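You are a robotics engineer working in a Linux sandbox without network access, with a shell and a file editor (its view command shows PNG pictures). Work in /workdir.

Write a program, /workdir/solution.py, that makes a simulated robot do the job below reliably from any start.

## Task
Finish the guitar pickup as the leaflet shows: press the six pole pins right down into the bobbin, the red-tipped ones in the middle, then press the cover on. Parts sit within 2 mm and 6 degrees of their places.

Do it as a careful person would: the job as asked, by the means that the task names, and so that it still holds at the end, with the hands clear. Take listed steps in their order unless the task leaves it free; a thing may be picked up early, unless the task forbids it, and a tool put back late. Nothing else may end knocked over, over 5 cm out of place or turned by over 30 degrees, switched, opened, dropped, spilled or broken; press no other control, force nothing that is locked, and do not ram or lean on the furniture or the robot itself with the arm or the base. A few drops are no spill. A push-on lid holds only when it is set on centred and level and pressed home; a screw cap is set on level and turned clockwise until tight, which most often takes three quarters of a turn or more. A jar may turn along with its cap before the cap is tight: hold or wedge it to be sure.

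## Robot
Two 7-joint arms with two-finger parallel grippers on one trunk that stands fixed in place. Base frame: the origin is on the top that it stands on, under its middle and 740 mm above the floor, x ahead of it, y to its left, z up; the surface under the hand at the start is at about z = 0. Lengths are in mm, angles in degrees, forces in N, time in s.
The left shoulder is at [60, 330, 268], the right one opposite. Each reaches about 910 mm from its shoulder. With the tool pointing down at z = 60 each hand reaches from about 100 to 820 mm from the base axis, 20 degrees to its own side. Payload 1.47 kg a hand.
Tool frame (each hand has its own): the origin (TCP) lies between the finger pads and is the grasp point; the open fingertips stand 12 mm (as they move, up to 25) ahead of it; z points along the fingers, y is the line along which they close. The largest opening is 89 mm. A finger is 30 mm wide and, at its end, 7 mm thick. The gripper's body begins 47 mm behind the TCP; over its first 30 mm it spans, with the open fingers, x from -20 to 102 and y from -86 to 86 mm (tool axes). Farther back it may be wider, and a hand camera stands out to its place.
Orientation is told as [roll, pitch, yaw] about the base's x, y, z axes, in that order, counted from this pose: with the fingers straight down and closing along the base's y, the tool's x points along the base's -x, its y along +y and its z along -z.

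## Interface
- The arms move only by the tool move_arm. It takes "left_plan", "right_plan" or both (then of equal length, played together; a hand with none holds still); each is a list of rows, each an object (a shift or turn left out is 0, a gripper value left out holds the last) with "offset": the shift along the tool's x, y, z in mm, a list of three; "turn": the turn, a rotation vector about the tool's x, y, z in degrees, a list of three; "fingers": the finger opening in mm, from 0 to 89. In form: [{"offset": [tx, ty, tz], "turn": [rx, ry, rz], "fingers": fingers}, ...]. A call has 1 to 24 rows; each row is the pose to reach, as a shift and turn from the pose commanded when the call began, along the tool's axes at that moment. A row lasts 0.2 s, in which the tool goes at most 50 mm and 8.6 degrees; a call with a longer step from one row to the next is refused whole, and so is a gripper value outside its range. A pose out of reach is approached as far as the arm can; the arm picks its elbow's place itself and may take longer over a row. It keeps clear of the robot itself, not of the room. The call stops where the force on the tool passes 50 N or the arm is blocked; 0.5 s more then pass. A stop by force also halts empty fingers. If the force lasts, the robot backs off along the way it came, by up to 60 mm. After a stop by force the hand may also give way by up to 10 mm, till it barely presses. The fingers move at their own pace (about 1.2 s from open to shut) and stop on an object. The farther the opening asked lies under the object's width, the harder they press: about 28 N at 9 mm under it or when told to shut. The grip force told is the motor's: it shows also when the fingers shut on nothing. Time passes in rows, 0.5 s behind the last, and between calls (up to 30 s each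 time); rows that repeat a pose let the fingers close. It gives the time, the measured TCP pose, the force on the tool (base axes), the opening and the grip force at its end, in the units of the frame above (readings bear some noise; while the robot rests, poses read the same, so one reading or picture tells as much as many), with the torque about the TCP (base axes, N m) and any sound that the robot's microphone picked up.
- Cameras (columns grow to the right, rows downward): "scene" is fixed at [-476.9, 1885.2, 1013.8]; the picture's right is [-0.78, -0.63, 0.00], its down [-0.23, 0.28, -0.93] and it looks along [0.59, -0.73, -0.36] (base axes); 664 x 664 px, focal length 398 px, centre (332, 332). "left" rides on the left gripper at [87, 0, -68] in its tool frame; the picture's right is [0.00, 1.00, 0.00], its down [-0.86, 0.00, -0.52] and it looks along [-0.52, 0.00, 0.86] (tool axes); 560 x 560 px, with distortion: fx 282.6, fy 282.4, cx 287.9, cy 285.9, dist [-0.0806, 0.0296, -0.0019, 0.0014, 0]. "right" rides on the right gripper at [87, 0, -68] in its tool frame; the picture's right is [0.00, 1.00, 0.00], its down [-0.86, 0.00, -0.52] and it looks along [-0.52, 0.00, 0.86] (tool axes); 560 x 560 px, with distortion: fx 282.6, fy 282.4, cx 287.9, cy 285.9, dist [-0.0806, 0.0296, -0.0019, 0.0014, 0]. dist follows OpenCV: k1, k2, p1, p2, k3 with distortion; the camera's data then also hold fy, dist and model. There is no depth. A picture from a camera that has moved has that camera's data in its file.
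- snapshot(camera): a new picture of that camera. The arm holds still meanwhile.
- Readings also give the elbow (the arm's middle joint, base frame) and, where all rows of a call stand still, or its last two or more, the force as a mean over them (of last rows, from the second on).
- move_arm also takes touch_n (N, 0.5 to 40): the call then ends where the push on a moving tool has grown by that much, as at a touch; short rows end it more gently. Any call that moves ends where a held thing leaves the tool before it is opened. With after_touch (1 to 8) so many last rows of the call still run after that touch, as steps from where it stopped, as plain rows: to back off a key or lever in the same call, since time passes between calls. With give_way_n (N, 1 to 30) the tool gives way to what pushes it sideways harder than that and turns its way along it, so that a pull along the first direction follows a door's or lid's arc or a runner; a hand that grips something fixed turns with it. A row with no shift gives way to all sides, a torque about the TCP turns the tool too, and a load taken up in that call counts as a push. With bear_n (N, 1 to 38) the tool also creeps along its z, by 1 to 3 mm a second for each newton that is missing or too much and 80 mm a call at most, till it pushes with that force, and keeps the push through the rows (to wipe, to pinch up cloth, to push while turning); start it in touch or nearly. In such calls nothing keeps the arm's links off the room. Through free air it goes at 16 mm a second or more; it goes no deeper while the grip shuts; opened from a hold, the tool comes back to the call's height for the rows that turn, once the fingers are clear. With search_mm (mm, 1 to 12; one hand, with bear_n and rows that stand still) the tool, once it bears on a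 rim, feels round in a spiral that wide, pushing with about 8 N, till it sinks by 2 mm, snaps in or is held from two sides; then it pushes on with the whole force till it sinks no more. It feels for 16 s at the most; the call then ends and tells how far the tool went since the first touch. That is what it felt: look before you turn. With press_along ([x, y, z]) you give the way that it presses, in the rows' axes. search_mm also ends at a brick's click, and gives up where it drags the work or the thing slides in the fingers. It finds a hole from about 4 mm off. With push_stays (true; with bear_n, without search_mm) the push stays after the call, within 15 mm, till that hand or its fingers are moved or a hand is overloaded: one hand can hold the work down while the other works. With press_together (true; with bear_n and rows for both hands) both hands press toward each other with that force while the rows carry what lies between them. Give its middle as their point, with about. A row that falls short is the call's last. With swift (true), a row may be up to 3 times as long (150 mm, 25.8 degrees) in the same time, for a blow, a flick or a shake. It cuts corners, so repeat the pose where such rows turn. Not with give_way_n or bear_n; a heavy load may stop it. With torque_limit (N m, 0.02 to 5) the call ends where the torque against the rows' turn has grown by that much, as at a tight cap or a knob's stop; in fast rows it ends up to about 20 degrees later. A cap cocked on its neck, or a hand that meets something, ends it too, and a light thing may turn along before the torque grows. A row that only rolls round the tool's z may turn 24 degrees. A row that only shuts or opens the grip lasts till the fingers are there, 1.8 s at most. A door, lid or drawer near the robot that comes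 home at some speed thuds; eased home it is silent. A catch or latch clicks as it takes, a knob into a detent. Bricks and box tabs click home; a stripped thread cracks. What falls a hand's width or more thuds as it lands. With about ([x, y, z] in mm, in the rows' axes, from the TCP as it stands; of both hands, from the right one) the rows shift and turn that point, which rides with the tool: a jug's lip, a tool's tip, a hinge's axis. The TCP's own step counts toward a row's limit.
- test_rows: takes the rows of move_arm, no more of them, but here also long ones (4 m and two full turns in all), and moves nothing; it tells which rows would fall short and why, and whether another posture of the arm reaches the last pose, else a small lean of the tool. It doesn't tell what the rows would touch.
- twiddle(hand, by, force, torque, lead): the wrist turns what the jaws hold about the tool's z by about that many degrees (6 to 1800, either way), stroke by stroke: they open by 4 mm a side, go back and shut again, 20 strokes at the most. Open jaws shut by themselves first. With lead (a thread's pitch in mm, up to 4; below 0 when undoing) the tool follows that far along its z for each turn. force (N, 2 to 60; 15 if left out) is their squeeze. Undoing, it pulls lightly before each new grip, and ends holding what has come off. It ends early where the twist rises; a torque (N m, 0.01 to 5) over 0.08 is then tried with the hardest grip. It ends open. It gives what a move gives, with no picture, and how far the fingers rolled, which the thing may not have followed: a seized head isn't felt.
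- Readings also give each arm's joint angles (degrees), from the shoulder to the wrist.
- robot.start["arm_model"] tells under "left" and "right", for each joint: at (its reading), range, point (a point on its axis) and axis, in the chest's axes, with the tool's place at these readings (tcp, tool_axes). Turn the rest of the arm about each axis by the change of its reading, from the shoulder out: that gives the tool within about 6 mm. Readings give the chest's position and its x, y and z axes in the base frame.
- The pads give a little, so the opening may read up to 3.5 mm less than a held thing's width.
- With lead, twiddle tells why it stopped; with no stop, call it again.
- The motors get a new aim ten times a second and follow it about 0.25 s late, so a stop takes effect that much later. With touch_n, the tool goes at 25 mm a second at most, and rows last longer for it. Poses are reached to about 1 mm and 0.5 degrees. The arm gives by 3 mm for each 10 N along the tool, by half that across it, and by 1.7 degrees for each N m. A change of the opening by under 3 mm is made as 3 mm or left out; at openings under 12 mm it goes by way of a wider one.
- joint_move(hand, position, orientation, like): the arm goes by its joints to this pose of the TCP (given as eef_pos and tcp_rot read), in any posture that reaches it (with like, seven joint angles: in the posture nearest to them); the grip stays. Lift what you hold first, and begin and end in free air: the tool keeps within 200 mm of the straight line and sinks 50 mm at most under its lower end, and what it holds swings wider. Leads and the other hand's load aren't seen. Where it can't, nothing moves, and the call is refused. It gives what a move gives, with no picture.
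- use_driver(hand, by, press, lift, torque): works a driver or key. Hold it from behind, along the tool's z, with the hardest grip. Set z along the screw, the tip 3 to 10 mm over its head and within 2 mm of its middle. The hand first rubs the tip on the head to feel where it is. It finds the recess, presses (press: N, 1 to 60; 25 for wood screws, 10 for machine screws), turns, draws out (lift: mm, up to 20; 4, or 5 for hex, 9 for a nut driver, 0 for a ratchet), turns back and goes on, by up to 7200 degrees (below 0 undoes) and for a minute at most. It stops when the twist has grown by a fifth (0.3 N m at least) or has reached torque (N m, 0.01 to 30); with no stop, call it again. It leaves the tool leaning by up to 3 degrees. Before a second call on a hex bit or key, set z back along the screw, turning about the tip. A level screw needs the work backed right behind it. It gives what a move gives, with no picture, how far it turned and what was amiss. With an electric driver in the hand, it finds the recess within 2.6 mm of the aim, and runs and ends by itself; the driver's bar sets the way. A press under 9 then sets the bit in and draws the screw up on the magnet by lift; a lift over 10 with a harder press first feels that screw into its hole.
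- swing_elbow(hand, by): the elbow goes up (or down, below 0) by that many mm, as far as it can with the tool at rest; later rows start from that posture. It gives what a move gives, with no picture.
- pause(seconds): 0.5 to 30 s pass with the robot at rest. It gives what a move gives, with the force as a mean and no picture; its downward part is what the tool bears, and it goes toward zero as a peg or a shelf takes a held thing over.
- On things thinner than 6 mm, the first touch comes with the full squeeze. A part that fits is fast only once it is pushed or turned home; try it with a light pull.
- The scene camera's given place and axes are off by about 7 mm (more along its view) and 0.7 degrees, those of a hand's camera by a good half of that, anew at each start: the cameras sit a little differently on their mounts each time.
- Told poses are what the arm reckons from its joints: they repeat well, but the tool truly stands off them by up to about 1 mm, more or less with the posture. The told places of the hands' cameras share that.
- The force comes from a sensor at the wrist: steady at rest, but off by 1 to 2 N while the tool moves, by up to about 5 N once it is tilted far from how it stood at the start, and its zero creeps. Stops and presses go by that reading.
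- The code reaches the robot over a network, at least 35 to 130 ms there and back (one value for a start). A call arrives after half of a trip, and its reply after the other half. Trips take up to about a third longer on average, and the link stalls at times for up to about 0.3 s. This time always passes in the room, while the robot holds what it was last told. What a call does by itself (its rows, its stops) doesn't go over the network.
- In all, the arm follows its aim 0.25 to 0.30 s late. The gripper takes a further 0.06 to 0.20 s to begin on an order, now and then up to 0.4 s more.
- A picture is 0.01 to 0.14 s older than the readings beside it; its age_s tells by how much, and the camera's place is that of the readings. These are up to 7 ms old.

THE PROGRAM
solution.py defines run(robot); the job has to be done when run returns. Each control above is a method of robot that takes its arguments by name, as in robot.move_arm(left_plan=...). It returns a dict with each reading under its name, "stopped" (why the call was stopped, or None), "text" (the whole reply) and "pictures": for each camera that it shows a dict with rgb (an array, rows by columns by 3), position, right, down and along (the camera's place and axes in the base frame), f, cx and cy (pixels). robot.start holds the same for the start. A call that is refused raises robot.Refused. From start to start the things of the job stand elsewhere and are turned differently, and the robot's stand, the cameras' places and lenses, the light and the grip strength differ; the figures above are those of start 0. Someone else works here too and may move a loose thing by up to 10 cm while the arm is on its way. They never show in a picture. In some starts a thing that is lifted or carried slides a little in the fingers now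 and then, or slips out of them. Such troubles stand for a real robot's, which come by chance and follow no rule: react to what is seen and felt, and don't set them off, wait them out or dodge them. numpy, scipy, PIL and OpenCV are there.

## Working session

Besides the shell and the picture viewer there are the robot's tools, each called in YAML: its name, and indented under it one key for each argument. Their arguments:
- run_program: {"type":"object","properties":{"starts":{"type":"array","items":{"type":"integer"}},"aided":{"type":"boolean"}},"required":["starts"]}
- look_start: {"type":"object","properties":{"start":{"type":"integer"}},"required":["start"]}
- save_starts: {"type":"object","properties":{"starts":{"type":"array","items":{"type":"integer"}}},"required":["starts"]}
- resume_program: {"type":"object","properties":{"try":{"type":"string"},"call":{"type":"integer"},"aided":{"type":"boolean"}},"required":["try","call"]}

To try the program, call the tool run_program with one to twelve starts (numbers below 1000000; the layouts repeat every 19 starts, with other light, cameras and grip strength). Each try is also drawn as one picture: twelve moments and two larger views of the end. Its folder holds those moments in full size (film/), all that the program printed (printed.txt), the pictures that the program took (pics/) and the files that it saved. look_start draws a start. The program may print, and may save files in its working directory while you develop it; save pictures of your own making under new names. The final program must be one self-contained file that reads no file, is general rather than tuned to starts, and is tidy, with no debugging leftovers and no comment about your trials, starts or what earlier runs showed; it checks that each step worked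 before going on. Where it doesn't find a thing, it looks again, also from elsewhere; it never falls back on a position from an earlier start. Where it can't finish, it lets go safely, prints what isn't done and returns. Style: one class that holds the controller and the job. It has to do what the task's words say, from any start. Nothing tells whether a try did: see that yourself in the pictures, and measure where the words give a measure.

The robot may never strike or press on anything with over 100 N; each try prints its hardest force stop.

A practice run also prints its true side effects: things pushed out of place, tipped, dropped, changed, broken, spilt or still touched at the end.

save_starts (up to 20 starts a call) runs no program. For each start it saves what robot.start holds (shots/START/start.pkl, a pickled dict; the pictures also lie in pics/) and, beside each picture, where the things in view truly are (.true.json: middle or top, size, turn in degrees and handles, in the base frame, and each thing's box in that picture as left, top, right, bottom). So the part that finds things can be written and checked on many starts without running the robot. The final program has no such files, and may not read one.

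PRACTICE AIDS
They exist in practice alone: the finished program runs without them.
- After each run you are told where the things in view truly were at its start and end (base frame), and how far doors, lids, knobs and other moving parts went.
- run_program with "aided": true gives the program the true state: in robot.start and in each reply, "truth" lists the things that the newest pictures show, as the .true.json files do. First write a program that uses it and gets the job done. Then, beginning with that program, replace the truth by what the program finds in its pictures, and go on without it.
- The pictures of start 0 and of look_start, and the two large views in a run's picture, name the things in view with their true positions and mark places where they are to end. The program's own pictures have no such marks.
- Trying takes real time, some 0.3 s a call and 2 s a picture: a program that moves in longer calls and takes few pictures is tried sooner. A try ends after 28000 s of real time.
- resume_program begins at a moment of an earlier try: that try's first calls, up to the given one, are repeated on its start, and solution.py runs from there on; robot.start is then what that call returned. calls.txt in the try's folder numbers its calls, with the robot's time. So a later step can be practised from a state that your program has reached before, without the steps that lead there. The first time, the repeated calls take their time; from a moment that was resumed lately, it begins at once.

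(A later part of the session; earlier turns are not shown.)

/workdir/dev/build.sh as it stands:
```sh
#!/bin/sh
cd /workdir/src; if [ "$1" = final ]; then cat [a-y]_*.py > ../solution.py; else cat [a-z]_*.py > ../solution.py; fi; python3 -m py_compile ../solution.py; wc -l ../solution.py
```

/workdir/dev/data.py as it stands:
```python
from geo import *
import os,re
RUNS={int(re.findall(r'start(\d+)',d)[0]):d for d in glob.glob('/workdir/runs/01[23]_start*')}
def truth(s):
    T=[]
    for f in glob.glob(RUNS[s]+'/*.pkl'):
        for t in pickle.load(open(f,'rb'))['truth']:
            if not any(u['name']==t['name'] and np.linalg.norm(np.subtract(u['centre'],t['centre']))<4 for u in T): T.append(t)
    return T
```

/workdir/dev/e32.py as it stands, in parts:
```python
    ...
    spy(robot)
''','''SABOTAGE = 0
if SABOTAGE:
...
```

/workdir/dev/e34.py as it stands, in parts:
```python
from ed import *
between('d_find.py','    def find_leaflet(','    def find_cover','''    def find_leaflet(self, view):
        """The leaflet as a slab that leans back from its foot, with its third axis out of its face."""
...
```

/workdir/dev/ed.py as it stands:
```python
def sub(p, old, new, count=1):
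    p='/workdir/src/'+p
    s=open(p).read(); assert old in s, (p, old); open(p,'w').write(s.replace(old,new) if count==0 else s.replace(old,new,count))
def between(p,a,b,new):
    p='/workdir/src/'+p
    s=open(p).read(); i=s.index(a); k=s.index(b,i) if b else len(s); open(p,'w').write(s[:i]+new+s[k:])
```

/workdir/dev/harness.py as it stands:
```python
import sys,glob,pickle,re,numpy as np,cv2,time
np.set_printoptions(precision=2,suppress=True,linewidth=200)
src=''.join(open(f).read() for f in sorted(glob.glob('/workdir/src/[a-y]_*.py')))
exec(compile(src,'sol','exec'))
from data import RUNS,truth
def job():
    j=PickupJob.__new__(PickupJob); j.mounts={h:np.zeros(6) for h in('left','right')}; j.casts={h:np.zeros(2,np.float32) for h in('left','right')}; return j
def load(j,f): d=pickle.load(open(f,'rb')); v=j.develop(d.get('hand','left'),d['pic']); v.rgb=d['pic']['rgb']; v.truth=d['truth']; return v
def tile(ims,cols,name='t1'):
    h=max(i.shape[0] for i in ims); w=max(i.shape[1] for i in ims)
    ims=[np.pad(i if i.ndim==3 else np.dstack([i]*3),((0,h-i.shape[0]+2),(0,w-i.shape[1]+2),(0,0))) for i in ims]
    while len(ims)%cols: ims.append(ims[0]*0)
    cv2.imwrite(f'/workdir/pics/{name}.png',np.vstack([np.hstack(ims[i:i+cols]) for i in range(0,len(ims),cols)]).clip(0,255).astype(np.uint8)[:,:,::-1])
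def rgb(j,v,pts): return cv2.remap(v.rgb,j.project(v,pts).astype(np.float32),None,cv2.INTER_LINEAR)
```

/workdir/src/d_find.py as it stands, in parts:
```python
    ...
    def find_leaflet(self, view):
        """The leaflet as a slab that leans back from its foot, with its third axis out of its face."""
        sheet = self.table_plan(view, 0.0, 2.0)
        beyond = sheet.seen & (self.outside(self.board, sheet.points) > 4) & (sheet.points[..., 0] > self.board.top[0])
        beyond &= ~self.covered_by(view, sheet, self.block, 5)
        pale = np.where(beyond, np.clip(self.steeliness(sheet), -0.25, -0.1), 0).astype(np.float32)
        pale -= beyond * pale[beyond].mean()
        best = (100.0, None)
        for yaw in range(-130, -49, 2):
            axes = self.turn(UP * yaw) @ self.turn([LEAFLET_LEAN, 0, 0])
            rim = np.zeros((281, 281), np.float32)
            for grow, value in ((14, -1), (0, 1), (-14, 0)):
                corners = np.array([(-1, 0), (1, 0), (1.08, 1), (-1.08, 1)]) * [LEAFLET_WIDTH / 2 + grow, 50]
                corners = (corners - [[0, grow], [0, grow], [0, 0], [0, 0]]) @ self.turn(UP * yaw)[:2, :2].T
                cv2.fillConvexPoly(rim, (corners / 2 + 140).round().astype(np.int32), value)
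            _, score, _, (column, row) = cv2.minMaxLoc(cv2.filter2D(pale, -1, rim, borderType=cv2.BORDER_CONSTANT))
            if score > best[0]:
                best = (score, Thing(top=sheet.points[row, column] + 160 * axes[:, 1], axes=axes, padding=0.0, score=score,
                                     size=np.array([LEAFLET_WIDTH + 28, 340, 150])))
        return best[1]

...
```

```bash
cd /workdir; cat src/g_grasp.py; cat src/z_debug.py
```

```text
    # ------------------------------------------------------------------ taking and laying down

    def grip_at(self, point, rot, opening, cost, **more):
        """A way to take something, with a point of the fingers (tool frame: contact) put at a place."""
        contact = more.pop("contact", [0, 0, self.fingertip(opening)])
        return Thing(position=point - rot @ contact, rot=rot, opening=opening, cost=cost, **more)

    def flat_grips(self, pin):
        """Ways to take a lying pin from above: by its sides or its ends, askew or off centre if need be."""
        length, floor = pin.size[0], pin.top - UP * (PIN_WIDTH - 1.3)
        for turned, width, depth, skews, reach in ((0, PIN_WIDTH, length, (0, -11, 11, -22, 22), 18),
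                                                   (90, length, PIN_WIDTH, (0, -8, 8, -16, 16, -24, 24), 12)):
            for skew, play, slide, flip in product(skews, (7, 3.5), range(-reach, reach + 1, 3), (0, 180)):
                rot = self.attitude(pin.yaw + turned + skew + flip)
                opening = width * np.cos(np.radians(skew)) + depth * np.sin(np.radians(abs(skew))) + play
                cost = 0.04 * abs(slide) + (skew / 18) ** 2 + turned / 150 + (7 - play) / 7
                yield self.grip_at(floor + slide * rot[:, 0], rot, opening, cost, width=width, skew=skew)

    def leaning_grips(self, pin):
        """The way, if any, to take a lying pin by its upper end with the corners of the fingers."""
        if pin.pointed and abs((pin.yaw - LEAN_YAW + 180) % 360 - 180) < 30:
            corner = pin.top + pin.axes[:, 0] * (pin.size[0] / 2 - 5) - UP * (PIN_WIDTH - 1.3)
            yield self.grip_at(corner, self.attitude(pin.yaw, LEAN), 14, 0, contact=[-15, 0, TIP], width=PIN_WIDTH)

    def upright_grips(self, pin):
        """Ways to take a standing pin by its top."""
        for yaw, slide in product(range(0, 360, 30), (0, -9, 9)):
            rot, cost = self.attitude(pin.yaw + yaw), abs(slide) / 9 + 0.3 * bool(yaw % 90)
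            yield self.grip_at(pin.top - UP * 6 + slide * rot[:, 0], rot, 14, cost, width=PIN_WIDTH)

    def best_grip(self, hand, grips, boxes, least):
        """The grip with the most room and the least cost that the arm can reach; after setbacks, by some chance."""
        def room(grip, shift=0.0):
            return min(self.room(grip.position + shift, grip.rot, width, boxes) for width in (grip.opening, grip.width))

        best, strains = Thing(rating=np.inf), {}
        costs = [(grip.cost + 0.3 * self.setbacks * self.chance.random(), grip) for grip in grips]
        for cost, grip in sorted(costs, key=lambda pair: pair[0]):
            if cost - 3 >= best.rating:
                break
            grip.room = room(grip)
            grip.rating = cost - min(grip.room, 3)
            if grip.room >= least and grip.rating < best.rating:
                key = grip.rot.tobytes()
                if key not in strains:
                    strains[key] = max(0.0, self.trouble(hand, grip.position, grip.rot) - 1)
                grip.rating += strains[key] / 4
                best = min(best, grip, key=lambda one: one.rating)
        if best.rating == np.inf:
            return None
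        along = best.rot[:, 0] * [1, 1, 0]
        best.aside = max(along, -along, key=lambda way: room(best, 2 * way))
        return best

    def take(self, hand, grip, part, name, to_floor=False, lie=0.0):
        """Shut the fingers on a part, which can be laid down again at the tilt lie."""
        if not grip:
            raise RuntimeError(f"there is no room to take the {name}")
        self.come_above(hand, grip.position, grip.rot)
        self.grip(hand, grip.opening)
        self.descend(hand, grip.position, grip.rot, 11)
        for shift in (0.0, 1.5, 3.0):
            position = grip.position + shift * grip.aside
            if shift:
                self.go(hand, position + UP * 13, step=3)
            early = self.feel(hand, position - UP * (3.0 if to_floor else 0.0))
            if early is None or early < (4.8 if to_floor else 2.0):
                break
        else:
            raise RuntimeError(f"the fingers met something beside the {name}")
        self.send(hand, [{"fingers": max(0.0, grip.width - 10)}])
        self.send(hand, [{}])
        if abs(self.opening(hand) - grip.width) > 2.5:
            self.send(hand, [{"fingers": float(grip.opening)}])
            raise RuntimeError(f"the fingers didn't get the {name}")
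        position, rot = self.pose(hand)
        foot = (part.top - UP * part.size[2] - position) @ rot * [1, 0, 1]
        self.held = Thing(name=name, hand=hand, width=self.opening(hand), foot=foot, lie=lie)
        self.tried = [place for place in self.tried if self.apart(place, part.top) > 12]

    def release(self, by):
        held, self.held = self.held, None
        self.send(held.hand, [{"fingers": min(89.0, held.width + by)}])

    def lay_down(self, yaws, tilt=0.0):
        """Lay the held part on a free spot, with the hand at the first of these yaws that it can reach."""
        hand = self.held.hand
        for yaw, spot in product([*yaws, *(LEAN_YAW + np.array([0, 180, 90, -90]))], self.free_spots()):
            rot = self.attitude(yaw, tilt)
            position = spot - rot @ self.held.foot
            position -= UP * self.lowest(position, rot)
            if self.room(position, rot, 30, [*self.hindrances(), self.board]) > 10 and self.trouble(hand, position, rot) < 6:
                break
        self.come_above(hand, position, rot)
        self.last_place = spot
        self.go(hand, position + UP * 32, rot)
        self.feel(hand, position - UP * 2)
        if self.held.name == "cover":
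            self.bear(hand, 3, 5)
        self.release(9)
        self.go(hand, self.pose(hand)[0] + UP * 20, step=8)
        self.lift(hand)

    def shoves(self, hand, pin, rating):
        """Shifts of the block that give a grip on a pin with a clearly better rating, the best first."""
        block, plans = self.block, []
        grid = np.array(list(product(np.linspace(-0.5, 0.5, 27), np.linspace(-0.5, 0.5, 15), [0])))
        for distance, way in product((20, 30), (*block.axes.T[:2], *-block.axes.T[:2])):
            self.block = self.box(block.top + way * distance, block.top[2], block.yaw, BLOCK)
            face = self.block.top + grid * BLOCK @ block.axes.T
            others = filter(None, (self.holder, self.cover, pin, *self.loose))
            if (min(self.outside(box, face, flat=True).min() for box in others) > 2
                    and np.linalg.norm(self.shoved + way * distance) < 42):
                grip = self.best_grip(hand, self.flat_grips(pin), self.obstacles(pin.top[2] - PIN_WIDTH), 1.0)
                if grip and grip.rating < rating - 1:
                    plans.append((grip.rating + distance / 60, distance, way))
        self.block = block
        return [plan[1:] for plan in sorted(plans, key=lambda plan: plan[0])]

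    def shove_block(self, hand, pin, rating):
        """Slide the block a little away from a pin, if that helps; whether it was done."""
        for distance, way in self.shoves(hand, pin, rating):
            behind = self.block.top - way * (np.abs(way @ self.block.axes) @ BLOCK / 2 + 11) - UP * 5
            grips = [self.grip_at(behind, self.attitude(self.heading(way) + side), 0, 0, width=0) for side in (90, -90)]
            push = self.best_grip("left", grips, self.obstacles(BOARD[2]), 2.0)
            if push:
                self.come_above("left", push.position, push.rot)
                self.grip("left", 0)
                self.descend("left", push.position, push.rot, 0)
                self.go("left", push.position + way * (distance + 8), step=3, touch_n=25)
                self.go("left", self.pose("left")[0] - way * 4)
                self.shoved, self.tried = self.shoved + way * distance, []
                self.measure_block()
                return True
        return False


# ---- development tracing
import pickle, time
np.set_printoptions(precision=1, suppress=True, linewidth=200)
class Traced(PickupJob):
    n = 0
    def log(self, *a):
        with open("trace.txt", "a") as f: print("%6.1f" % self.now["t"], *a, file=f)
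    def state(self, hand, tag):
        l = self.now
        extra = [x for x in l["text"].split("\n") if x.startswith(("heard", "hand out")) or "reach" in x]
        self.log("   ", tag, hand[0], l[hand + "_eef_pos"], l[hand + "_tcp_rot"], "F", l[hand + "_contact_force"], "op", l[hand + "_opening"], (l["stopped"] or "").replace("the force on the tool changed by as much as was asked", "TOUCH").replace(" (left hand)", "").replace("stopped in ", "").split("; the comm")[0][:110], extra or "")
    def send(self, hand, rows, **o):
        try: return super().send(hand, rows, **o)
        finally: self.state(hand, "mv%d%s" % (len(rows), "".join(" %s=%s" % (k[:4], v) for k, v in {**o, **{k: v for k, v in rows[0].items() if k == "fingers"}}.items() if k != "press_along")))
    def swing(self, hand, position, rot, joints):
        try: return super().swing(hand, position, rot, joints)
        finally: self.state(hand, "swing")
    def develop(self, hand, picture):
        if not hasattr(self, "held"): return super().develop(hand, picture)
        self.n += 1; self.log("pic", self.n, *moved())
        pickle.dump({"pic": dict(picture), "hand": hand, "truth": TRUTH[0], "world": {k: getattr(self, k) for k in ("mounts", "casts", "board", "holder", "block", "cover", "leaflet", "held")}}, open("p%03d.pkl" % self.n, "wb"))
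        return super().develop(hand, picture)
def brief(x):
    if isinstance(x, Thing): return "<" + " ".join("%s=%s" % (k, brief(v)) for k, v in vars(x).items() if k not in ("axes", "rot", "image", "focal", "dist", "centre", "size")) + ">"
    if isinstance(x, (tuple, list)): return "(" + ", ".join(map(brief, x)) + ")" if len(x) < 5 else "[%d]" % len(x)
    if isinstance(x, np.ndarray): return str(x) if x.ndim == 1 else "R"
    if isinstance(x, (float, np.floating)): return "%.2f" % x
    return "" if callable(x) or hasattr(x, "__next__") else str(x)
def traced(name):
    def call(self, *a, **k):
        try: r = getattr(PickupJob, name)(self, *a, **k)
        except Exception as e:
            self.log(name, "RAISED", e); raise
        self.log(name, brief([x for x in a if not isinstance(x, list)]), "->", brief(r), *([self.mounts[a[0]].round(2).tolist()] if name == "calibrate" else [brief(self.block), [round(float(self.hole_light(r, i)), 2) for i in range(6)]] if name == "measure_block" else []))
        return r
    setattr(Traced, name, call)
for name in "survey locate_pin best_grip take lay_down shove_block feel feed touch brush_bobbin stray_on_bobbin press fit_pin locate_cover closed_side fit_cover measure_block find_leaflet bluntness tell_ends".split(): traced(name)
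TRUTH, KNOWN = [None], []
def moved():
    out = []
    for t in TRUTH[0] or []:
        if not any(u["name"] == t["name"] and np.linalg.norm(np.subtract(u["centre"], t["centre"])) < 2.5 for u in KNOWN):
            KNOWN.append(t); out.append("%s%s y%d t%d;" % (t["name"][:5] if "pickup" not in t["name"][:6] else t["name"][7:11], [int(c) for c in t["centre"]], t["yaw"], t["tilt"]))
    return out
def spy(robot):
    snap = robot.snapshot
    def snapshot(**k):
        r = snap(**k); TRUTH[0] = r.get("truth"); return r
    robot.snapshot = snapshot
SABOTAGE = 1
if SABOTAGE:
    plain_feed, DONE, RNG = Traced.feed, set(), [None]
    def feed(self, position, rot, least, full):
        RNG[0] = RNG[0] or np.random.default_rng(int(abs(self.robot.start["left_eef_pos"][1] * 10)))
        key, rng = len(self.to_do), RNG[0]
        if key in DONE or key not in (5, 3, 1, 0): return plain_feed(self, position, rot, least, full)
        DONE.add(key)
        off = np.r_[rng.uniform(-4, 4, 2), rng.uniform(3, 25)]
        self.go("left", position + off, rot, step=10); self.log("SABOTAGE", off)
        self.release(9); self.robot.pause(seconds=1)
        raise RuntimeError("dropped on purpose")
    Traced.feed = feed
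def run(robot):
    spy(robot)
    job = Traced(robot); t = time.process_time()
    try: job.run()
    finally:
        job.log("END", job.mounts, "cpu", time.process_time() - t)
    try:
        job.look("left", job.block.top, 260)
        job.log("FINAL", [(t["name"][:5], t["centre"], t["tilt"]) for t in TRUTH[0] or []])
    except Exception as e: job.log("no final look", e)
```

```bash
cd /workdir; cat src/h_job.py
```

```text
    # ------------------------------------------------------------------ the pins

    def fetch_pin(self, kind):
        """Get a pin upright into the left hand, its tapered end down."""
        stood_at = None
        for _ in range(10):
            pin, hand = self.locate_pin(kind)
            if not pin.standing:
                stood_at = self.turn_pin(hand, pin)
                continue
            grip = self.best_grip(hand, self.upright_grips(pin), self.obstacles(self.holder.top[2] - 1), 0.0)
            self.take(hand, grip, pin, kind + " pin", lie=LEAN * (hand == "left"))
            stood_up = stood_at is not None and self.apart(pin.top, stood_at) < 20
            right_way_up = kind == "red" or self.in_holder(pin.top) or stood_up
            if hand == "left" and right_way_up:
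                return
            self.lay_down([], self.held.lie)
            stood_at = self.last_place if right_way_up else None
        raise RuntimeError(f"the {kind} pin doesn't come to stand")

    def turn_pin(self, hand, pin):
        """Stand a lying pin up and tell where or, failing that, get it to lie more handily."""
        name = pin.kind + " pin"
        if hand == "left" and not pin.pointed:
            pin = self.tell_ends(pin)
        boxes = self.obstacles(pin.top[2] - PIN_WIDTH)
        grip = hand == "left" and self.best_grip(hand, self.leaning_grips(pin), boxes, 5.0)
        if grip:
            self.take(hand, grip, pin, name, to_floor=True, lie=LEAN)
            self.lay_down([LEAN_YAW], LEAN - 90)
            return self.last_place
        grip = self.best_grip(hand, self.flat_grips(pin), boxes, 1.0)
        rating = grip.rating if grip else np.inf
        if rating > 0 and self.shove_block(hand, pin, rating):
            return None
        if not grip and self.setbacks > 2:
            grip = self.best_grip(hand, self.flat_grips(pin), boxes, -1.5)
        self.take(hand, grip, pin, name, to_floor=True)
        yaw = LEAN_YAW + self.heading(grip.rot[:, 1]) - 90 - pin.yaw - grip.skew
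        self.lay_down([yaw, yaw + 20, yaw - 20] if pin.pointed else [yaw, yaw + 180])
        return None

    def easiest(self, place, contact, turns):
        """The easiest of some yaws, counted from the bobbin's, to put a point of the left hand at a place."""
        def cost(turn):
            rot = self.attitude(self.block.yaw + turn)
            position = place - rot @ contact
            crowding = max(0, 20 - self.room(position, rot, 14, self.hindrances()))
            return self.trouble("left", position, rot) + crowding - 0.3 * rot[1, 1]
        return min(turns, key=cost)

    def come_over(self, target, contact, turns):
        """Measure the block and bring a point of the left hand high over target(); the pose to go down to."""
        self.measure_block([self.block.yaw + self.easiest(target(), contact, turns)])
        rot = self.attitude(self.block.yaw + self.easiest(target(), contact, turns))
        position = target() - rot @ contact
        self.come_above("left", position, rot)
        return position, rot

    def probes(self, rot):
        """Level shifts in a honeycomb round the aim, the likeliest first; a part may slide along the fingers."""
        cells = [1.4 * np.array([i + j % 2 / 2, j * 0.87, 0]) for i, j in product(range(-3, 4), range(-2, 3))]
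        cells.sort(key=lambda cell: np.hypot(cell[0] / 1.4, cell[1]))
        return [self.aim + rot @ cell for cell in cells[:21]]

    def feed(self, position, rot, least, full):
        """Lower the held part from a pose at the mouth of its seat, probing round it; whether it went in."""
        def depth():
            return position[2] - self.pose("left")[0][2]

        self.descend("left", position + self.aim, rot, 8)
        for count, shift in enumerate(self.probes(rot)):
            if count:
                self.go("left", self.pose("left")[0] + UP * (depth() + 3), step=4)
                self.go("left", position + shift + UP * 3, rot)
            if self.feel("left", position + shift - UP * (full + 7), 3.0) is None:
                return False
            if depth() < full:
                self.bear("left", 7, 12)
                if 3 < depth() < full:
                    self.bear("left", 10, 12)
                self.bear("left", 1, 4)
            if self.apart(self.pose("left")[0], position + shift) > 1 + least / 2:
                return False
            if depth() >= least:
                self.aim += 0.4 * (self.pose("left")[0] - position - self.aim) * [1, 1, 0]
                return True
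        return False

    def set_down(self, target, least, full):
        """Feed the held part to its seat at target() and let go of it there."""
        if not self.feed(*self.come_over(target, self.held.foot, (0, 180)), least, full):
            raise RuntimeError(f"the {self.held.name} doesn't find its seat")
        self.last_place = None
        self.release(9)
        self.go("left", self.pose("left")[0] + UP * 20, step=8)

    def ready_press(self, target, home, opening, turns):
        """Bring the fingertips over target(); the pose in which they have it down at the height home."""
        self.lift("left")
        self.grip("left", opening)
        return self.come_over(lambda: np.array([*target()[:2], home]), [0, 0, TIP], turns)

    def touch(self, name, position, rot):
        """Lower the fingertips on a part; how far it stands over its home."""
        self.descend("left", position, rot, 18)
        early = self.feel("left", position - UP * 3)
        if early is None:
            raise RuntimeError(f"the fingers don't feel the {name}")
        return early - 3

    def press(self, position, proud):
        """Press on the touched part till it snaps; whether it is home."""
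        snapped = False
        for force in (22, 30, 38):
            self.bear("left", force, 16)
            snapped |= "snap" in self.now["text"]
            left_over = self.pose("left")[0][2] - position[2]
            if snapped and left_over < 1.2:
                break
        self.bear("left", 1, 6)
        self.lift("left")
        return proud < 1.2 or (snapped and left_over < 2.5)

    def brush_bobbin(self):
        """Sweep the shut fingers across the bobbin, just over the pins that are home, to roll a stray one off."""
        reds = [HOLES[index] for index, kind in ORDER[:2] if (index, kind) not in self.to_do] or [0]
        rot = self.attitude(self.block.yaw + self.easiest(self.bobbin().top, [0, 0, TIP], (0, 180)))
        across = self.block.axes[:, 1] * np.sign(self.block.axes[:, 1] @ (self.board.top - self.block.top))
        self.lift("left")
        self.grip("left", 0)
        for along, kind in ((0, "red"), (min(reds) - 19.5, "plain"), (max(reds) + 19.5, "plain")):
            middle = self.block.top + along * self.block.axes[:, 0] + UP * (PIN_LENGTH[kind] + TIP + 1)
            self.come_above("left", middle - 28 * across, rot)
            self.descend("left", middle - 28 * across, rot, 0)
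            self.go("left", middle + 10 * across, step=2, touch_n=4)
            self.go("left", self.pose("left")[0] - 3 * across)

    def fit_pin(self, index, kind):
        if not self.filled[index]:
            self.fetch_pin(kind)
            self.set_down(lambda: self.hole(index), 4.5, 7.0)
        beside = np.sign(HOLES[index]) * 2.5     # keeps the fingers off the pin's neighbour
        position, rot = self.ready_press(lambda: self.hole(index) + beside * self.block.axes[:, 0],
                                         self.block.top[2] + PIN_LENGTH[kind], 0, (90, -90))
        if not self.filled[index]:
            raise RuntimeError(f"the {kind} pin isn't in its hole")
        if not self.press(position, self.touch(kind + " pin", position, rot)):
            raise RuntimeError(f"the {kind} pin doesn't snap home")

    # ------------------------------------------------------------------ the cover

    def locate_cover(self):
        """The cover seen from close by, with how it lies, and the hand for it."""
        rough = (cover and cover.top for cover in map(self.find_cover, self.overviews()))
        for top in chain([self.last_place, self.cover and self.cover.top], rough):
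            if top is not None:
                hand = self.hand_for(top)
                view = self.look(hand, top, 200)
                cover = view and self.find_cover(view)
                if cover and np.linalg.norm((cover.top - top)[:2]) > 20:
                    hand = self.hand_for(cover.top)
                    view = self.look(hand, cover.top, 200)
                    cover = view and self.find_cover(view)
                if cover:
                    self.tried.append(cover.top)
                    return self.read_cover(view, cover), hand
        raise RuntimeError("the cover is not to be seen")

    def read_cover(self, view, outline):
        """How the cover lies: upright, inverted, on its side, or askew over an edge."""
        along, across = outline.axes.T[:2]
        middle = self.come_to_rest(view, outline.top, COVER[2])
        floors = [self.floor(middle + u * along + v * across) for u, v in product((-32, -4, 4, 32), (-4, 4))]
        floor = min(floors[2:6])
        if floor < max(floors) and floor < self.bobbin().top[2]:
            return self.box(middle, np.mean(floors) + COVER[2], outline.yaw, COVER, lie="askew")
        best = (0.6, "side", floor + COVER[1], None)
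        for lie, level in (("upright", floor + COVER[2]), ("inverted", floor + 1.5)):
            score, holes = self.find_holes(view, self.lift_to(view, outline.top, level), outline.axes, 5)
            misfit = abs(np.polyfit(HOLES, holes @ along, 1)[0] - 1)
            if misfit < 0.03 and score > best[0]:
                best = (score, lie, floor + COVER[2], holes)
        _, lie, top, holes = best
        if holes is None:
            lie = "side" if outline.size[1] < 19 else "askew"
            return self.box(self.lift_to(view, outline.top, top), top, outline.yaw, COVER, lie=lie)
        return self.box(holes.mean(0), top, self.heading(HOLES @ holes), COVER, lie=lie)

    def closed_side(self, hand, cover):
        """The direction in which the face with the holes points, of a cover that lies on its side."""
        scores = []
        for sign in (1, -1):
            out = sign * cover.axes[:, 1]
            view = self.look(hand, cover.top + 85 * out, 190, [self.heading(-out)], tilt=-5)
            face = cover.top + out * COVER[2] / 2 - UP * COVER[1] / 2
            scores.append(view and self.find_holes(view, face, np.c_[cover.axes[:, 0], UP], 3)[0] or 0)
            if scores[-1] > 0.7:
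                return out
        return cover.axes[:, 1] * (1 if scores[0] > scores[1] else -1)

    def cover_grips(self, cover):
        """Ways to take the cover by its long sides."""
        width = COVER[2] if cover.lie == "side" else COVER[1]
        for flip, slide, depth, play in product((0, 180), range(-24, 25, 8), (9, 6), (16, 8)):
            rot = self.attitude(cover.yaw + flip)
            cost = abs(slide) / 20 + (9 - depth) / 4 + (16 - play) / 16
            yield self.grip_at(cover.top + slide * rot[:, 0] - UP * depth, rot, width + play, cost, width=width)

    def rolling_grips(self, cover, ways):
        """Ways to take the cover by its ends, so that a lean of the hand turns one of these ways up."""
        width = COVER[2] if cover.lie == "side" else COVER[1]
        for way, tilt in product(ways, (-14, 0)):
            corner = cover.top - way * width / 2 - UP * 10
            yield self.grip_at(corner, self.attitude(self.heading(-way), tilt), 84, (tilt + 14) / 14,
                               contact=[-14, 0, self.fingertip(COVER[0])], width=COVER[0])

    def fetch_cover(self):
        """Get the cover upright into the left hand."""
        for _ in range(6):
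            cover, hand = self.locate_cover()
            self.cover, grip = None, None
            boxes = self.obstacles(0)
            if hand == "left" and cover.lie in ("side", "inverted"):
                ways = [self.closed_side(hand, cover)] if cover.lie == "side" else [cover.axes[:, 1], -cover.axes[:, 1]]
                grip = self.best_grip(hand, self.rolling_grips(cover, ways), boxes, 2.0)
            rolling = bool(grip)
            grip = grip or self.best_grip(hand, self.cover_grips(cover), boxes, 0.5)
            self.take(hand, grip, cover, "cover")
            if hand == "left" and cover.lie == "upright":
                return
            if rolling:
                self.lay_down([LEAN_YAW], LEAN)
            else:
                self.lay_down([LEAN_YAW + 90, LEAN_YAW - 90])
        raise RuntimeError("the cover doesn't come to lie upright")

    def fit_cover(self):
        """Set the cover on and press it home; one that sits wrong is taken off again."""
        if not self.covered:
            self.fetch_cover()
            self.set_down(lambda: self.bobbin().top, 8.0, 10.5)
        position, rot = self.ready_press(lambda: self.bobbin().top, COVER_HOME, 13, (0, 180))
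        if not self.covered:
            raise RuntimeError("the cover isn't on the bobbin")
        proud = self.touch("cover", position, rot)
        self.cover_home = proud < 6 and self.press(position, proud)
        if not self.cover_home:
            cover = self.box(self.block.top, COVER_HOME + proud, self.block.yaw, COVER, lie="upright")
            self.take("left", self.best_grip("left", self.cover_grips(cover), self.hindrances(), 2.0), cover, "cover")
            raise RuntimeError("the cover doesn't snap home")

    # ------------------------------------------------------------------ the job

    def clear_hands(self):
        """Lift both hands and lay down what is still held."""
        for hand in PARK:
            self.lift(hand)
        if self.held:
            self.lay_down([LEAN_YAW], self.held.lie)

    def work(self):
        """Do what is left of the job, beginning with a fresh look at the scene."""
        self.clear_hands()
        if not self.board:
            for hand in PARK:
                self.go(hand, np.array([300, self.pose(hand)[0][1], 320]))
        self.survey()
        view = self.measure_block()
        if self.to_do and self.setbacks and (self.stray_on_bobbin(view) or self.setbacks % 3 == 0):
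            self.brush_bobbin()
            self.measure_block()
        self.to_do.sort(key=lambda step: not self.filled[step[0]])
        while self.to_do:
            self.fit_pin(*self.to_do[0])
            self.to_do, self.setbacks, self.tried = self.to_do[1:], 0, []
            if not self.to_do:
                self.check_pins()
        self.loose = []
        self.fit_cover()

    def check_pins(self):
        self.measure_block()
        self.to_do = [step for step in ORDER if not self.filled[step[0]]]

    def run(self):
        while not self.cover_home and self.setbacks < 12:
            try:
                self.work()
            except (RuntimeError, self.robot.Refused) as trouble:
                print(f"Looking again: {trouble}.")
                self.setbacks += 1
                if self.to_do and self.setbacks % 2 == 0:
                    hard = self.to_do[0][1]
                    self.to_do.sort(key=lambda step: step[1] == hard)
        for _ in range(2):
            with suppress(RuntimeError, self.robot.Refused):
                self.clear_hands()
        if not self.cover_home:
            print(f"Not done: {len(self.to_do)} pins and the cover are not pressed home.")


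def run(robot):
    PickupJob(robot).run()
```

```bash
cd /workdir; grep -n "def find_pins" -A32 dev/d_find_old.py; cat dev/c24.py; cat dev/c21.py | head -50; cat dev/data2.py; cat dev/ed.py
```

```text
107:    def find_pins(self, view):
108-        """All loose pins that a view shows, as boxes with their kind and how they lie."""
109-        step = 0.5
110-        sheet = self.table_plan(view, BOARD[2] + PIN_WIDTH / 2, step)
111-        free = self.in_sight(view, sheet)
112-        for box in filter(None, (self.bobbin(), self.cover)):
113-            free &= ~self.covered_by(view, sheet, box, 1.5)
114-        places = [(self.steeliness(sheet), free & ~self.covered_by(view, sheet, self.block, 1.0), 2.8)]
115-        if self.outside(self.block, self.camera(view)[0], flat=True) < 0:
116-            places.append((-sheet.blue, free & self.covered_by(view, sheet, self.block, -1.0), 4.6))
117-        pins = []
118-        for tint, allowed, least_width in places:
119-            rise = self.stand_out(tint, allowed, 0.7 / step, (25, 25))
120-            for part in self.patches(self.morph(rise > 0.075, cv2.MORPH_OPEN, 5), 50):
121-                core = self.morph(part, cv2.MORPH_DILATE, 5) & (rise > 0.55 * np.percentile(rise[part], 70))
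122-                pins.append(self.read_pin(view, sheet, self.patches(core, 1)[0], least_width))
123-        return list(filter(None, pins))
124-
125-    def read_pin(self, view, sheet, part, least_width):
126-        """The pin that a patch of a plan shows, or None where it isn't one."""
127-        points, tints = sheet.points[part], np.c_[sheet.red[part], sheet.blue[part]]
128-        capped = tints @ [1, 0.45] > 0.19
129-        kind = "red" if capped.sum() > 14 else "plain"
130-        middle = points.mean(0)
131-        along, across = np.linalg.svd(points - middle, full_matrices=False)[2][:2]
132-        ends = np.percentile((points - middle) @ along, [1, 99])
133-        length, width = np.ptp(ends) + 0.5, np.std((points - middle) @ across) * 12 ** 0.5
134-        if not least_width < width < 9 or length > 27:
135-            return None
136-        if length < 12:
137-            shade = np.median(sheet.light[self.morph(part, cv2.MORPH_DILATE, 25)]) - np.median(sheet.light[part])
138-            empty_hole = kind == "plain" and shade > 0.27
139-            return None if empty_hole else self.standing_pin(view, middle, kind)
from data2 import *
import os
from multiprocessing import Pool
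def one(p):
    try: j,v=world(p)
    except Exception as e: return None
    if not j.holder or not v.truth or not j.mounts[v.hand].any(): return None
    eye=j.camera(v)[0]
    if not 150<eye[2]<310 or j.apart(eye,j.block.top)>150 or j.held: return None
    tb=[t for t in v.truth if t['name'].startswith('clamp')]
    if not tb or j.apart(np.array(tb[0]['centre']),j.block.top)>3: return None
    tc=[t for t in v.truth if t['name'].startswith('cream')]
    if tc and (not j.cover or j.apart(np.array(tc[0]['centre']),j.cover.top)>8): return None
    pins=j.find_pins(v)
    T=[t for t in v.truth if 'pin' in t['name']]
    miss=[];fp=[];err=[]
    for t in T:
        c=np.array(t['centre'])
        if t['tilt']<60 or j.apart(c,eye)>120 or not j.sample(v,c[None,None]+[[[0,0,0],[10,10,0],[-10,-10,0],[10,-10,0],[-10,10,0]]]).seen.all(): continue
        if j.outside(j.block,c,flat=True)>25 or c[2]>45: continue
        d=[j.apart(x.top,c) for x in pins]
        if min(d,default=99)>6: miss.append(c)
        else: x=pins[np.argmin(d)]; err.append((min(d),(x.yaw-t['yaw'])%180-90,c[2],x.standing))
    for x in pins:
        if min((j.apart(x.top,np.array(t['centre'])) for t in T),default=99)>15 and j.apart(x.top,eye)<150: fp.append(x.top)
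    return p,miss,fp,err
if __name__=='__main__':
    fs=sorted(glob.glob('/workdir/runs/02[6-9]_*/p*.pkl'))[::int(sys.argv[1])]
    R=[r for r in Pool(2).map(one,fs,8) if r]
    pickle.dump(R,open('R.pkl','wb'))
    print(len(R),'found',sum(len(r[3]) for r in R),'missed',sum(len(r[1]) for r in R),'false',sum(len(r[2]) for r in R))
    for name,k in (('t1',1),('t2',2)):
        ims=[];seen=set()
        for r in R:
            for c in r[k]:
                key=(r[0].split('/')[-2],*(c[:2]//8))
                if sum(s[:3]==key for s in seen)>1: continue
                seen.add((*key,r[0])); j,v=world(r[0])
                im=np.ascontiguousarray(rgb(j,v,j.plan(v,c,np.eye(3),(50,50),0.33).points)); cv2.putText(im,r[0][14:-4].replace('_start',' '),(2,12),0,0.4,(255,255,0),1); ims.append(im)
        if ims: tile(ims[:40],10,name)
from harness import *
def blocks(runs):
  for f in sorted(sum([glob.glob('/workdir/runs/%s/trace.txt'%a) for a in runs],[])):
    L=open(f).read().split('\n'); n=None
    for l in L:
        m=re.match(r'\s*[\d.]+ pic (\d+)',l)
        if m: n=int(m[1])
        m=re.match(r'\s*[\d.]+ measure_block .*<top=\[(.*?)\] yaw=(.*?)[ >]',l)
        if m:
            p=f.replace('trace.txt','p%03d.pkl'%n); d=pickle.load(open(p,'rb')); j=job(); j.__dict__.update(d['world']); v=load(j,p)
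            for b in (j.board,j.holder,j.leaflet,j.cover):
                if b: b.padding=0
            t=np.array(m[1].split(),float); j.block=j.box(t,32,float(m[2]),BLOCK)
            strays=[t for t in d['truth'] or [] if 'pin' in t['name'] and 44<t['centre'][2]<60 and t['tilt']>12]
            yield p,j,v,strays
if __name__=='__main__':
    ims=[];ok=[]
    for p,j,v,strays in blocks(['02[3-8]_*']):
        sheet=j.plan(v,j.bobbin().top+UP*4,j.block.axes,(96,40),0.25)
        im=np.ascontiguousarray(rgb(j,v,sheet.points)); cv2.putText(im,p[-20:-4],(2,12),0,0.4,(255,255,0),1)
        (ims if strays else ok).append(im)
    print(len(ims),len(ok))
    tile(ims[:16]+ok[5::len(ok)//8][:8],4)
from harness import *
def world(p):
    d=pickle.load(open(p,'rb')); j=job(); j.__dict__.update(d['world'])
    for b in (j.board,j.holder,j.leaflet,j.cover,j.block):
        if b: b.padding=0
    v=load(j,p); return j,v
def sub(p, old, new, count=1):
    p='/workdir/src/'+p
    s=open(p).read(); assert old in s, (p, old); open(p,'w').write(s.replace(old,new) if count==0 else s.replace(old,new,count))
def between(p,a,b,new):
    p='/workdir/src/'+p
    s=open(p).read(); i=s.index(a); k=s.index(b,i) if b else len(s); open(p,'w').write(s[:i]+new+s[k:])
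```

```bash
cd /workdir; cp src/d_find.py dev/d_find_e33.py; python3 - <<'E'
import sys; sys.path.insert(0,'dev')
from ed import *
old=open('dev/d_find_old.py').read()
i=old.index('    def find_pins'); k=old.index('    def read_pin')
between('d_find.py','    def find_pins','    def read_pin',old[i:k])
sub('d_find.py',' padding=0.0, score=score,',' padding=0.0,')
sub('z_debug.py','SABOTAGE = 1','SABOTAGE = 0')
E
sh dev/build.sh final; grep -n "truth\|SABOT" solution.py | head
```

```text
1287 ../solution.py
```

run_program:
  starts: [200,201,202]

```text
start 200: the program ran to its end; ended at 929 s after 673 calls; force stops 0; side effects: none; picture: runs/030_start200/film.png
truly, at the start (base frame, mm): clamped pickup bobbin middle [207.0, -19.0, 29.0], turned -167.0 degrees; plain pole pin middle [174.0, 105.0, 22.0], turned -89.0 degrees; plain pole pin middle [174.0, 57.0, 22.0], turned -89.0 degrees; red-tipped pole pin middle [174.0, 81.0, 23.0], turned -89.0 degrees; red-tipped pole pin middle [206.0, 57.0, 23.0], turned -89.0 degrees; plain pole pin middle [243.0, 98.0, 13.0], turned 73.0 degrees; plain pole pin middle [206.0, 81.0, 22.0], turned -89.0 degrees; cream pickup cover middle [173.0, -226.0, 17.0], turned -56.0 degrees; pickup leaflet middle [481.0, -57.0, 133.0], turned -81.0 degrees; pickup board middle [202.0, -49.0, 9.0], turned -89.0 degrees
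truly, at the end (base frame, mm): clamped pickup bobbin middle [207.0, -19.0, 29.0], turned -167.0 degrees; cream pickup cover middle [173.0, -226.0, 17.0], turned -56.0 degrees; pickup board middle [202.0, -49.0, 9.0], turned -89.0 degrees
Looking again: the arm finds no way to where it is needed.
Looking again: the arm finds no way to where it is needed.
Looking again: the arm finds no way to where it is needed.
Looking again: the arm finds no way to where it is needed.
Looking again: the arm finds no way to where it is needed.
Looking again: the arm finds no way to where it is needed.
Looking again: the arm finds no way to where it is needed.
Looking again: the arm finds no way to where it is needed.
Looking again: the arm finds no way to where it is needed.
Looking again: the arm finds no way to where it is needed.
Looking again: the arm finds no way to where it is needed.
Looking again: the arm finds no way to where it is needed.
Not done: 0 pins and the cover are not pressed home.

start 201: the program ran to its end; ended at 779 s after 444 calls; force stops 0; side effects: none; picture: runs/030_start201/film.png
truly, at the start (base frame, mm): clamped pickup bobbin middle [249.0, -39.0, 29.0], turned -88.0 degrees; plain pole pin middle [229.0, 114.0, 22.0], turned -88.0 degrees; plain pole pin middle [230.0, 66.0, 22.0], turned -88.0 degrees; red-tipped pole pin middle [229.0, 90.0, 23.0], turned -88.0 degrees; red-tipped pole pin middle [258.0, 41.0, 13.0], turned -108.0 degrees; plain pole pin middle [263.0, 146.0, 13.0], turned -177.0 degrees; plain pole pin middle [261.0, 91.0, 22.0], turned -88.0 degrees; cream pickup cover middle [205.0, -207.0, 17.0], turned 11.0 degrees; pickup leaflet middle [530.0, 58.0, 133.0], turned -88.0 degrees; pickup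 board middle [259.0, -39.0, 9.0], turned -88.0 degrees
truly, at the end (base frame, mm): clamped pickup bobbin middle [249.0, -56.0, 29.0], turned -89.0 degrees; plain pole pin middle [249.0, -41.0, 41.0], turned 1.0 degrees; plain pole pin middle [249.0, -30.0, 41.0], turned 118.0 degrees; red-tipped pole pin middle [249.0, -51.0, 42.0], turned 92.0 degrees; red-tipped pole pin middle [250.0, -61.0, 42.0], turned -115.0 degrees; plain pole pin middle [250.0, -82.0, 41.0], turned -73.0 degrees; plain pole pin middle [250.0, -72.0, 41.0], turned -88.0 degrees; cream pickup cover middle [249.0, -56.0, 41.0], turned -89.0 degrees; pickup board middle [259.0, -39.0, 9.0], turned -88.0 degrees; pickup leaflet middle [530.0, 58.0, 133.0], turned -88.0 degrees
Looking again: the arm finds no way to where it is needed.
Looking again: the arm finds no way to where it is needed.

start 202: the program ran to its end; ended at 499 s after 299 calls; force stops 0; side effects: none; picture: runs/030_start202/film.png
truly, at the start (base frame, mm): clamped pickup bobbin middle [245.0, -110.0, 29.0], turned -90.0 degrees; plain pole pin middle [229.0, 44.0, 22.0], turned -90.0 degrees; plain pole pin middle [229.0, -4.0, 22.0], turned -90.0 degrees; red-tipped pole pin middle [229.0, 20.0, 23.0], turned -90.0 degrees; red-tipped pole pin middle [330.0, -86.0, 13.0], turned -126.0 degrees; plain pole pin middle [261.0, 44.0, 22.0], turned -90.0 degrees; plain pole pin middle [261.0, 20.0, 22.0], turned -90.0 degrees; cream pickup cover middle [298.0, -279.0, 17.0], turned -10.0 degrees; pickup leaflet middle [513.0, -98.0, 133.0], turned -75.0 degrees; pickup board middle [255.0, -110.0, 9.0], turned -90.0 degrees
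truly, at the end (base frame, mm): clamped pickup bobbin middle [245.0, -110.0, 29.0], turned -90.0 degrees; plain pole pin middle [245.0, -126.0, 41.0], turned -90.0 degrees; plain pole pin middle [245.0, -136.0, 41.0], turned -90.0 degrees; red-tipped pole pin middle [245.0, -105.0, 42.0], turned -91.0 degrees; red-tipped pole pin middle [245.0, -115.0, 42.0], turned -117.0 degrees; plain pole pin middle [245.0, -95.0, 41.0], turned -91.0 degrees; plain pole pin middle [245.0, -84.0, 41.0], turned -91.0 degrees; cream pickup cover middle [245.0, -110.0, 41.0], turned -90.0 degrees; pickup board middle [255.0, -110.0, 9.0], turned -90.0 degrees; pickup leaflet middle [513.0, -98.0, 133.0], turned -75.0 degrees
```

```bash
cd /workdir/runs/030_start200; ls; ls pics | tail -20; wc -l calls.txt; sed -n '395,440p' calls.txt | cut -c1-260
```

```text
calls.txt
film
film.png
pics
printed.txt
solution.py
640_left.json
640_left.png
642_left.json
642_left.png
666_left.json
666_left.png
668_left.json
668_left.png
670_left.json
670_left.png
672_left.json
672_left.png
698_left.json
698_left.png
700_left.json
700_left.png
702_left.json
702_left.png
704_left.json
704_left.png
553 calls.txt
395 676.5 s joint_move
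396 676.5 s snapshot
397 678.5 s move_arm
398 680.1 s joint_move
399 683.6 s joint_move
400 687.1 s joint_move
401 690.4 s joint_move
402 691.7 s joint_move
403 692.7 s joint_move
404 693.7 s joint_move
405 694.5 s joint_move
406 695.7 s joint_move
407 696.7 s joint_move
408 697.6 s joint_move
409 698.4 s joint_move
410 702.1 s joint_move
411 702.2 s snapshot
412 704.2 s joint_move
413 704.3 s snapshot
414 709.1 s joint_move
415 709.1 s snapshot
416 711.8 s joint_move
417 711.9 s snapshot
418 713.9 s move_arm
419 715.6 s joint_move
420 719.1 s joint_move
421 722.6 s joint_move
422 725.9 s joint_move
423 727.2 s joint_move
424 728.2 s joint_move
425 729.1 s joint_move
426 730.0 s joint_move
427 731.4 s joint_move
428 732.2 s joint_move
429 733.2 s joint_move
430 734.0 s joint_move
431 737.7 s joint_move
432 737.8 s snapshot
433 739.8 s joint_move
434 739.9 s snapshot
435 744.9 s joint_move
436 745.0 s snapshot
437 747.7 s joint_move
438 747.7 s snapshot
439 749.7 s move_arm
440 751.4 s joint_move
```

View /workdir/runs/030_start200/film.png

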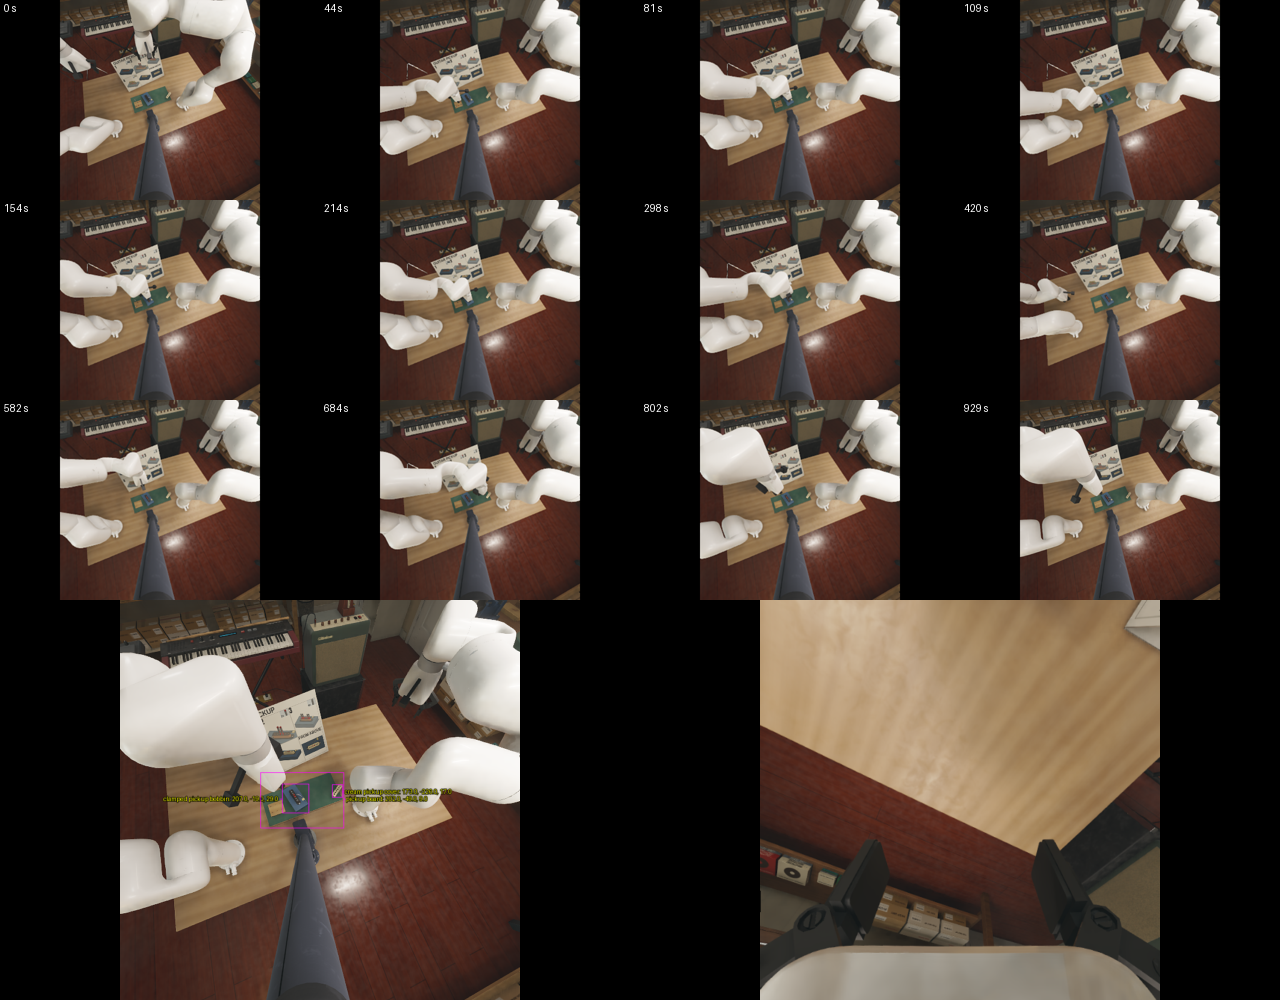

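```bash
cd /workdir; cat dev/harness.py; cat dev/c15.py; sed -n '330,400p' runs/030_start200/calls.txt | tr '\n' ';' | sed 's/ s / /g'; ls runs/030_start200/pics | wc -l; cat runs/030_start200/pics/704_left.json
```

```text
import sys,glob,pickle,re,numpy as np,cv2,time
np.set_printoptions(precision=2,suppress=True,linewidth=200)
src=''.join(open(f).read() for f in sorted(glob.glob('/workdir/src/[a-y]_*.py')))
exec(compile(src,'sol','exec'))
from data import RUNS,truth
def job():
    j=PickupJob.__new__(PickupJob); j.mounts={h:np.zeros(6) for h in('left','right')}; j.casts={h:np.zeros(2,np.float32) for h in('left','right')}; return j
def load(j,f): d=pickle.load(open(f,'rb')); v=j.develop(d.get('hand','left'),d['pic']); v.rgb=d['pic']['rgb']; v.truth=d['truth']; return v
def tile(ims,cols,name='t1'):
    h=max(i.shape[0] for i in ims); w=max(i.shape[1] for i in ims)
    ims=[np.pad(i if i.ndim==3 else np.dstack([i]*3),((0,h-i.shape[0]+2),(0,w-i.shape[1]+2),(0,0))) for i in ims]
    while len(ims)%cols: ims.append(ims[0]*0)
    cv2.imwrite(f'/workdir/pics/{name}.png',np.vstack([np.hstack(ims[i:i+cols]) for i in range(0,len(ims),cols)]).clip(0,255).astype(np.uint8)[:,:,::-1])
def rgb(j,v,pts): return cv2.remap(v.rgb,j.project(v,pts).astype(np.float32),None,cv2.INTER_LINEAR)
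import sys; sys.path.insert(0,'/workdir/dev')
from harness import *
L=pickle.load(open('/workdir/dev/layouts.pkl','rb'))
class R: pass
for k in range(19):
    r=R(); r.start=pickle.load(open('/workdir/shots/%d/start.pkl'%k,'rb')); j=PickupJob(r)
    T=L[k]; g=lambda n:[t for t in T if n in t['name']]
    b=g('board')[0]; j.board=j.box(b['centre'],10,b['yaw']%180,BOARD)
    j.holder=j.box(j.board.top+j.board.axes@[130,10,0],18,j.board.yaw,HOLDER)
    b=g('bobbin')[0]; j.block=j.box(b['centre'],32,b['yaw'],BLOCK)
    c=g('cover')[0]; j.cover=j.box(c['centre'],30,c['yaw'],[72,20,30])
    pins=[]
    for t in g('pole pin'):
        kind='red' if 'red' in t['name'] else 'plain'
        if t['tilt']>45: pins.append(j.box(t['centre'],t['centre'][2]+3,t['yaw']+90,[PIN_LENGTH[kind],6,6],kind=kind,standing=False,pointed=False))
    out=[]
    for p in pins:
        j.loose=[q for q in pins if q is not p]
        def strain(hand): return min(j.posture(hand,np.array([*p.top[:2],30]),j.attitude(y))[0] for y in (60,240))
        hand='left' if strain('left')<3 else min(PARK,key=strain)
        gr=j.best_grip(hand,j.flat_grips(p),j.obstacles(p.top[2]-6),1.0)
        out.append('%s%s %s'%(hand[0],p.top.astype(int),'NONE' if not gr else 'w%d s%d r%.1f c%.1f'%(gr.width,gr.skew,min(gr.room,9),gr.rating)))
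    print(k,' | '.join(out))
330 582.5 joint_move;331 582.5 snapshot;332 584.6 joint_move;333 584.7 snapshot;334 585.9 move_arm;335 587.6 joint_move;336 589.5 joint_move;337 591.4 joint_move;338 593.2 joint_move;339 594.6 joint_move;340 595.5 joint_move;341 596.4 joint_move;342 597.2 joint_move;343 598.4 joint_move;344 599.4 joint_move;345 600.3 joint_move;346 601.1 joint_move;347 603.5 joint_move;348 603.5 snapshot;349 605.8 joint_move;350 605.8 snapshot;351 611.4 joint_move;352 611.4 snapshot;353 614.1 joint_move;354 614.2 snapshot;355 616.2 move_arm;356 617.7 joint_move;357 619.6 joint_move;358 621.5 joint_move;359 623.2 joint_move;360 624.6 joint_move;361 625.5 joint_move;362 626.5 joint_move;363 627.3 joint_move;364 628.5 joint_move;365 629.4 joint_move;366 630.4 joint_move;367 631.2 joint_move;368 632.8 joint_move;369 632.8 snapshot;370 635.2 joint_move;371 635.2 snapshot;372 639.6 joint_move;373 639.6 snapshot;374 641.8 joint_move;375 641.8 snapshot;376 643.1 move_arm;377 644.8 joint_move;378 648.2 joint_move;379 651.7 joint_move;380 655.0 joint_move;381 656.4 joint_move;382 657.4 joint_move;383 658.4 joint_move;384 659.2 joint_move;385 660.4 joint_move;386 661.3 joint_move;387 662.2 joint_move;388 663.0 joint_move;389 666.8 joint_move;390 666.9 snapshot;391 669.0 joint_move;392 669.1 snapshot;393 673.7 joint_move;394 673.7 snapshot;395 676.5 joint_move;396 676.5 snapshot;397 678.5 move_arm;398 680.1 joint_move;399 683.6 joint_move;400 687.1 joint_move;178
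{"position": [166.7, -225.2, 200.6], "right": [0.0003, 1.0, -0.0017], "down": [0.9178, 0.0004, 0.397], "along": [0.397, -0.0017, -0.9178], "f": 282.6, "cx": 287.9, "cy": 285.9, "fy": 282.4, "dist": [-0.0806, 0.0296, -0.0019, 0.0014, 0], "model": "radial", "age_s": 0.037}
```

save_starts:
  starts: [200,201]

```text
shots/200: start.pkl, pics/000_scene.true.json, pics/000_right.true.json, pics/000_left.true.json
shots/201: start.pkl, pics/000_scene.true.json, pics/000_right.true.json, pics/000_left.true.json
```

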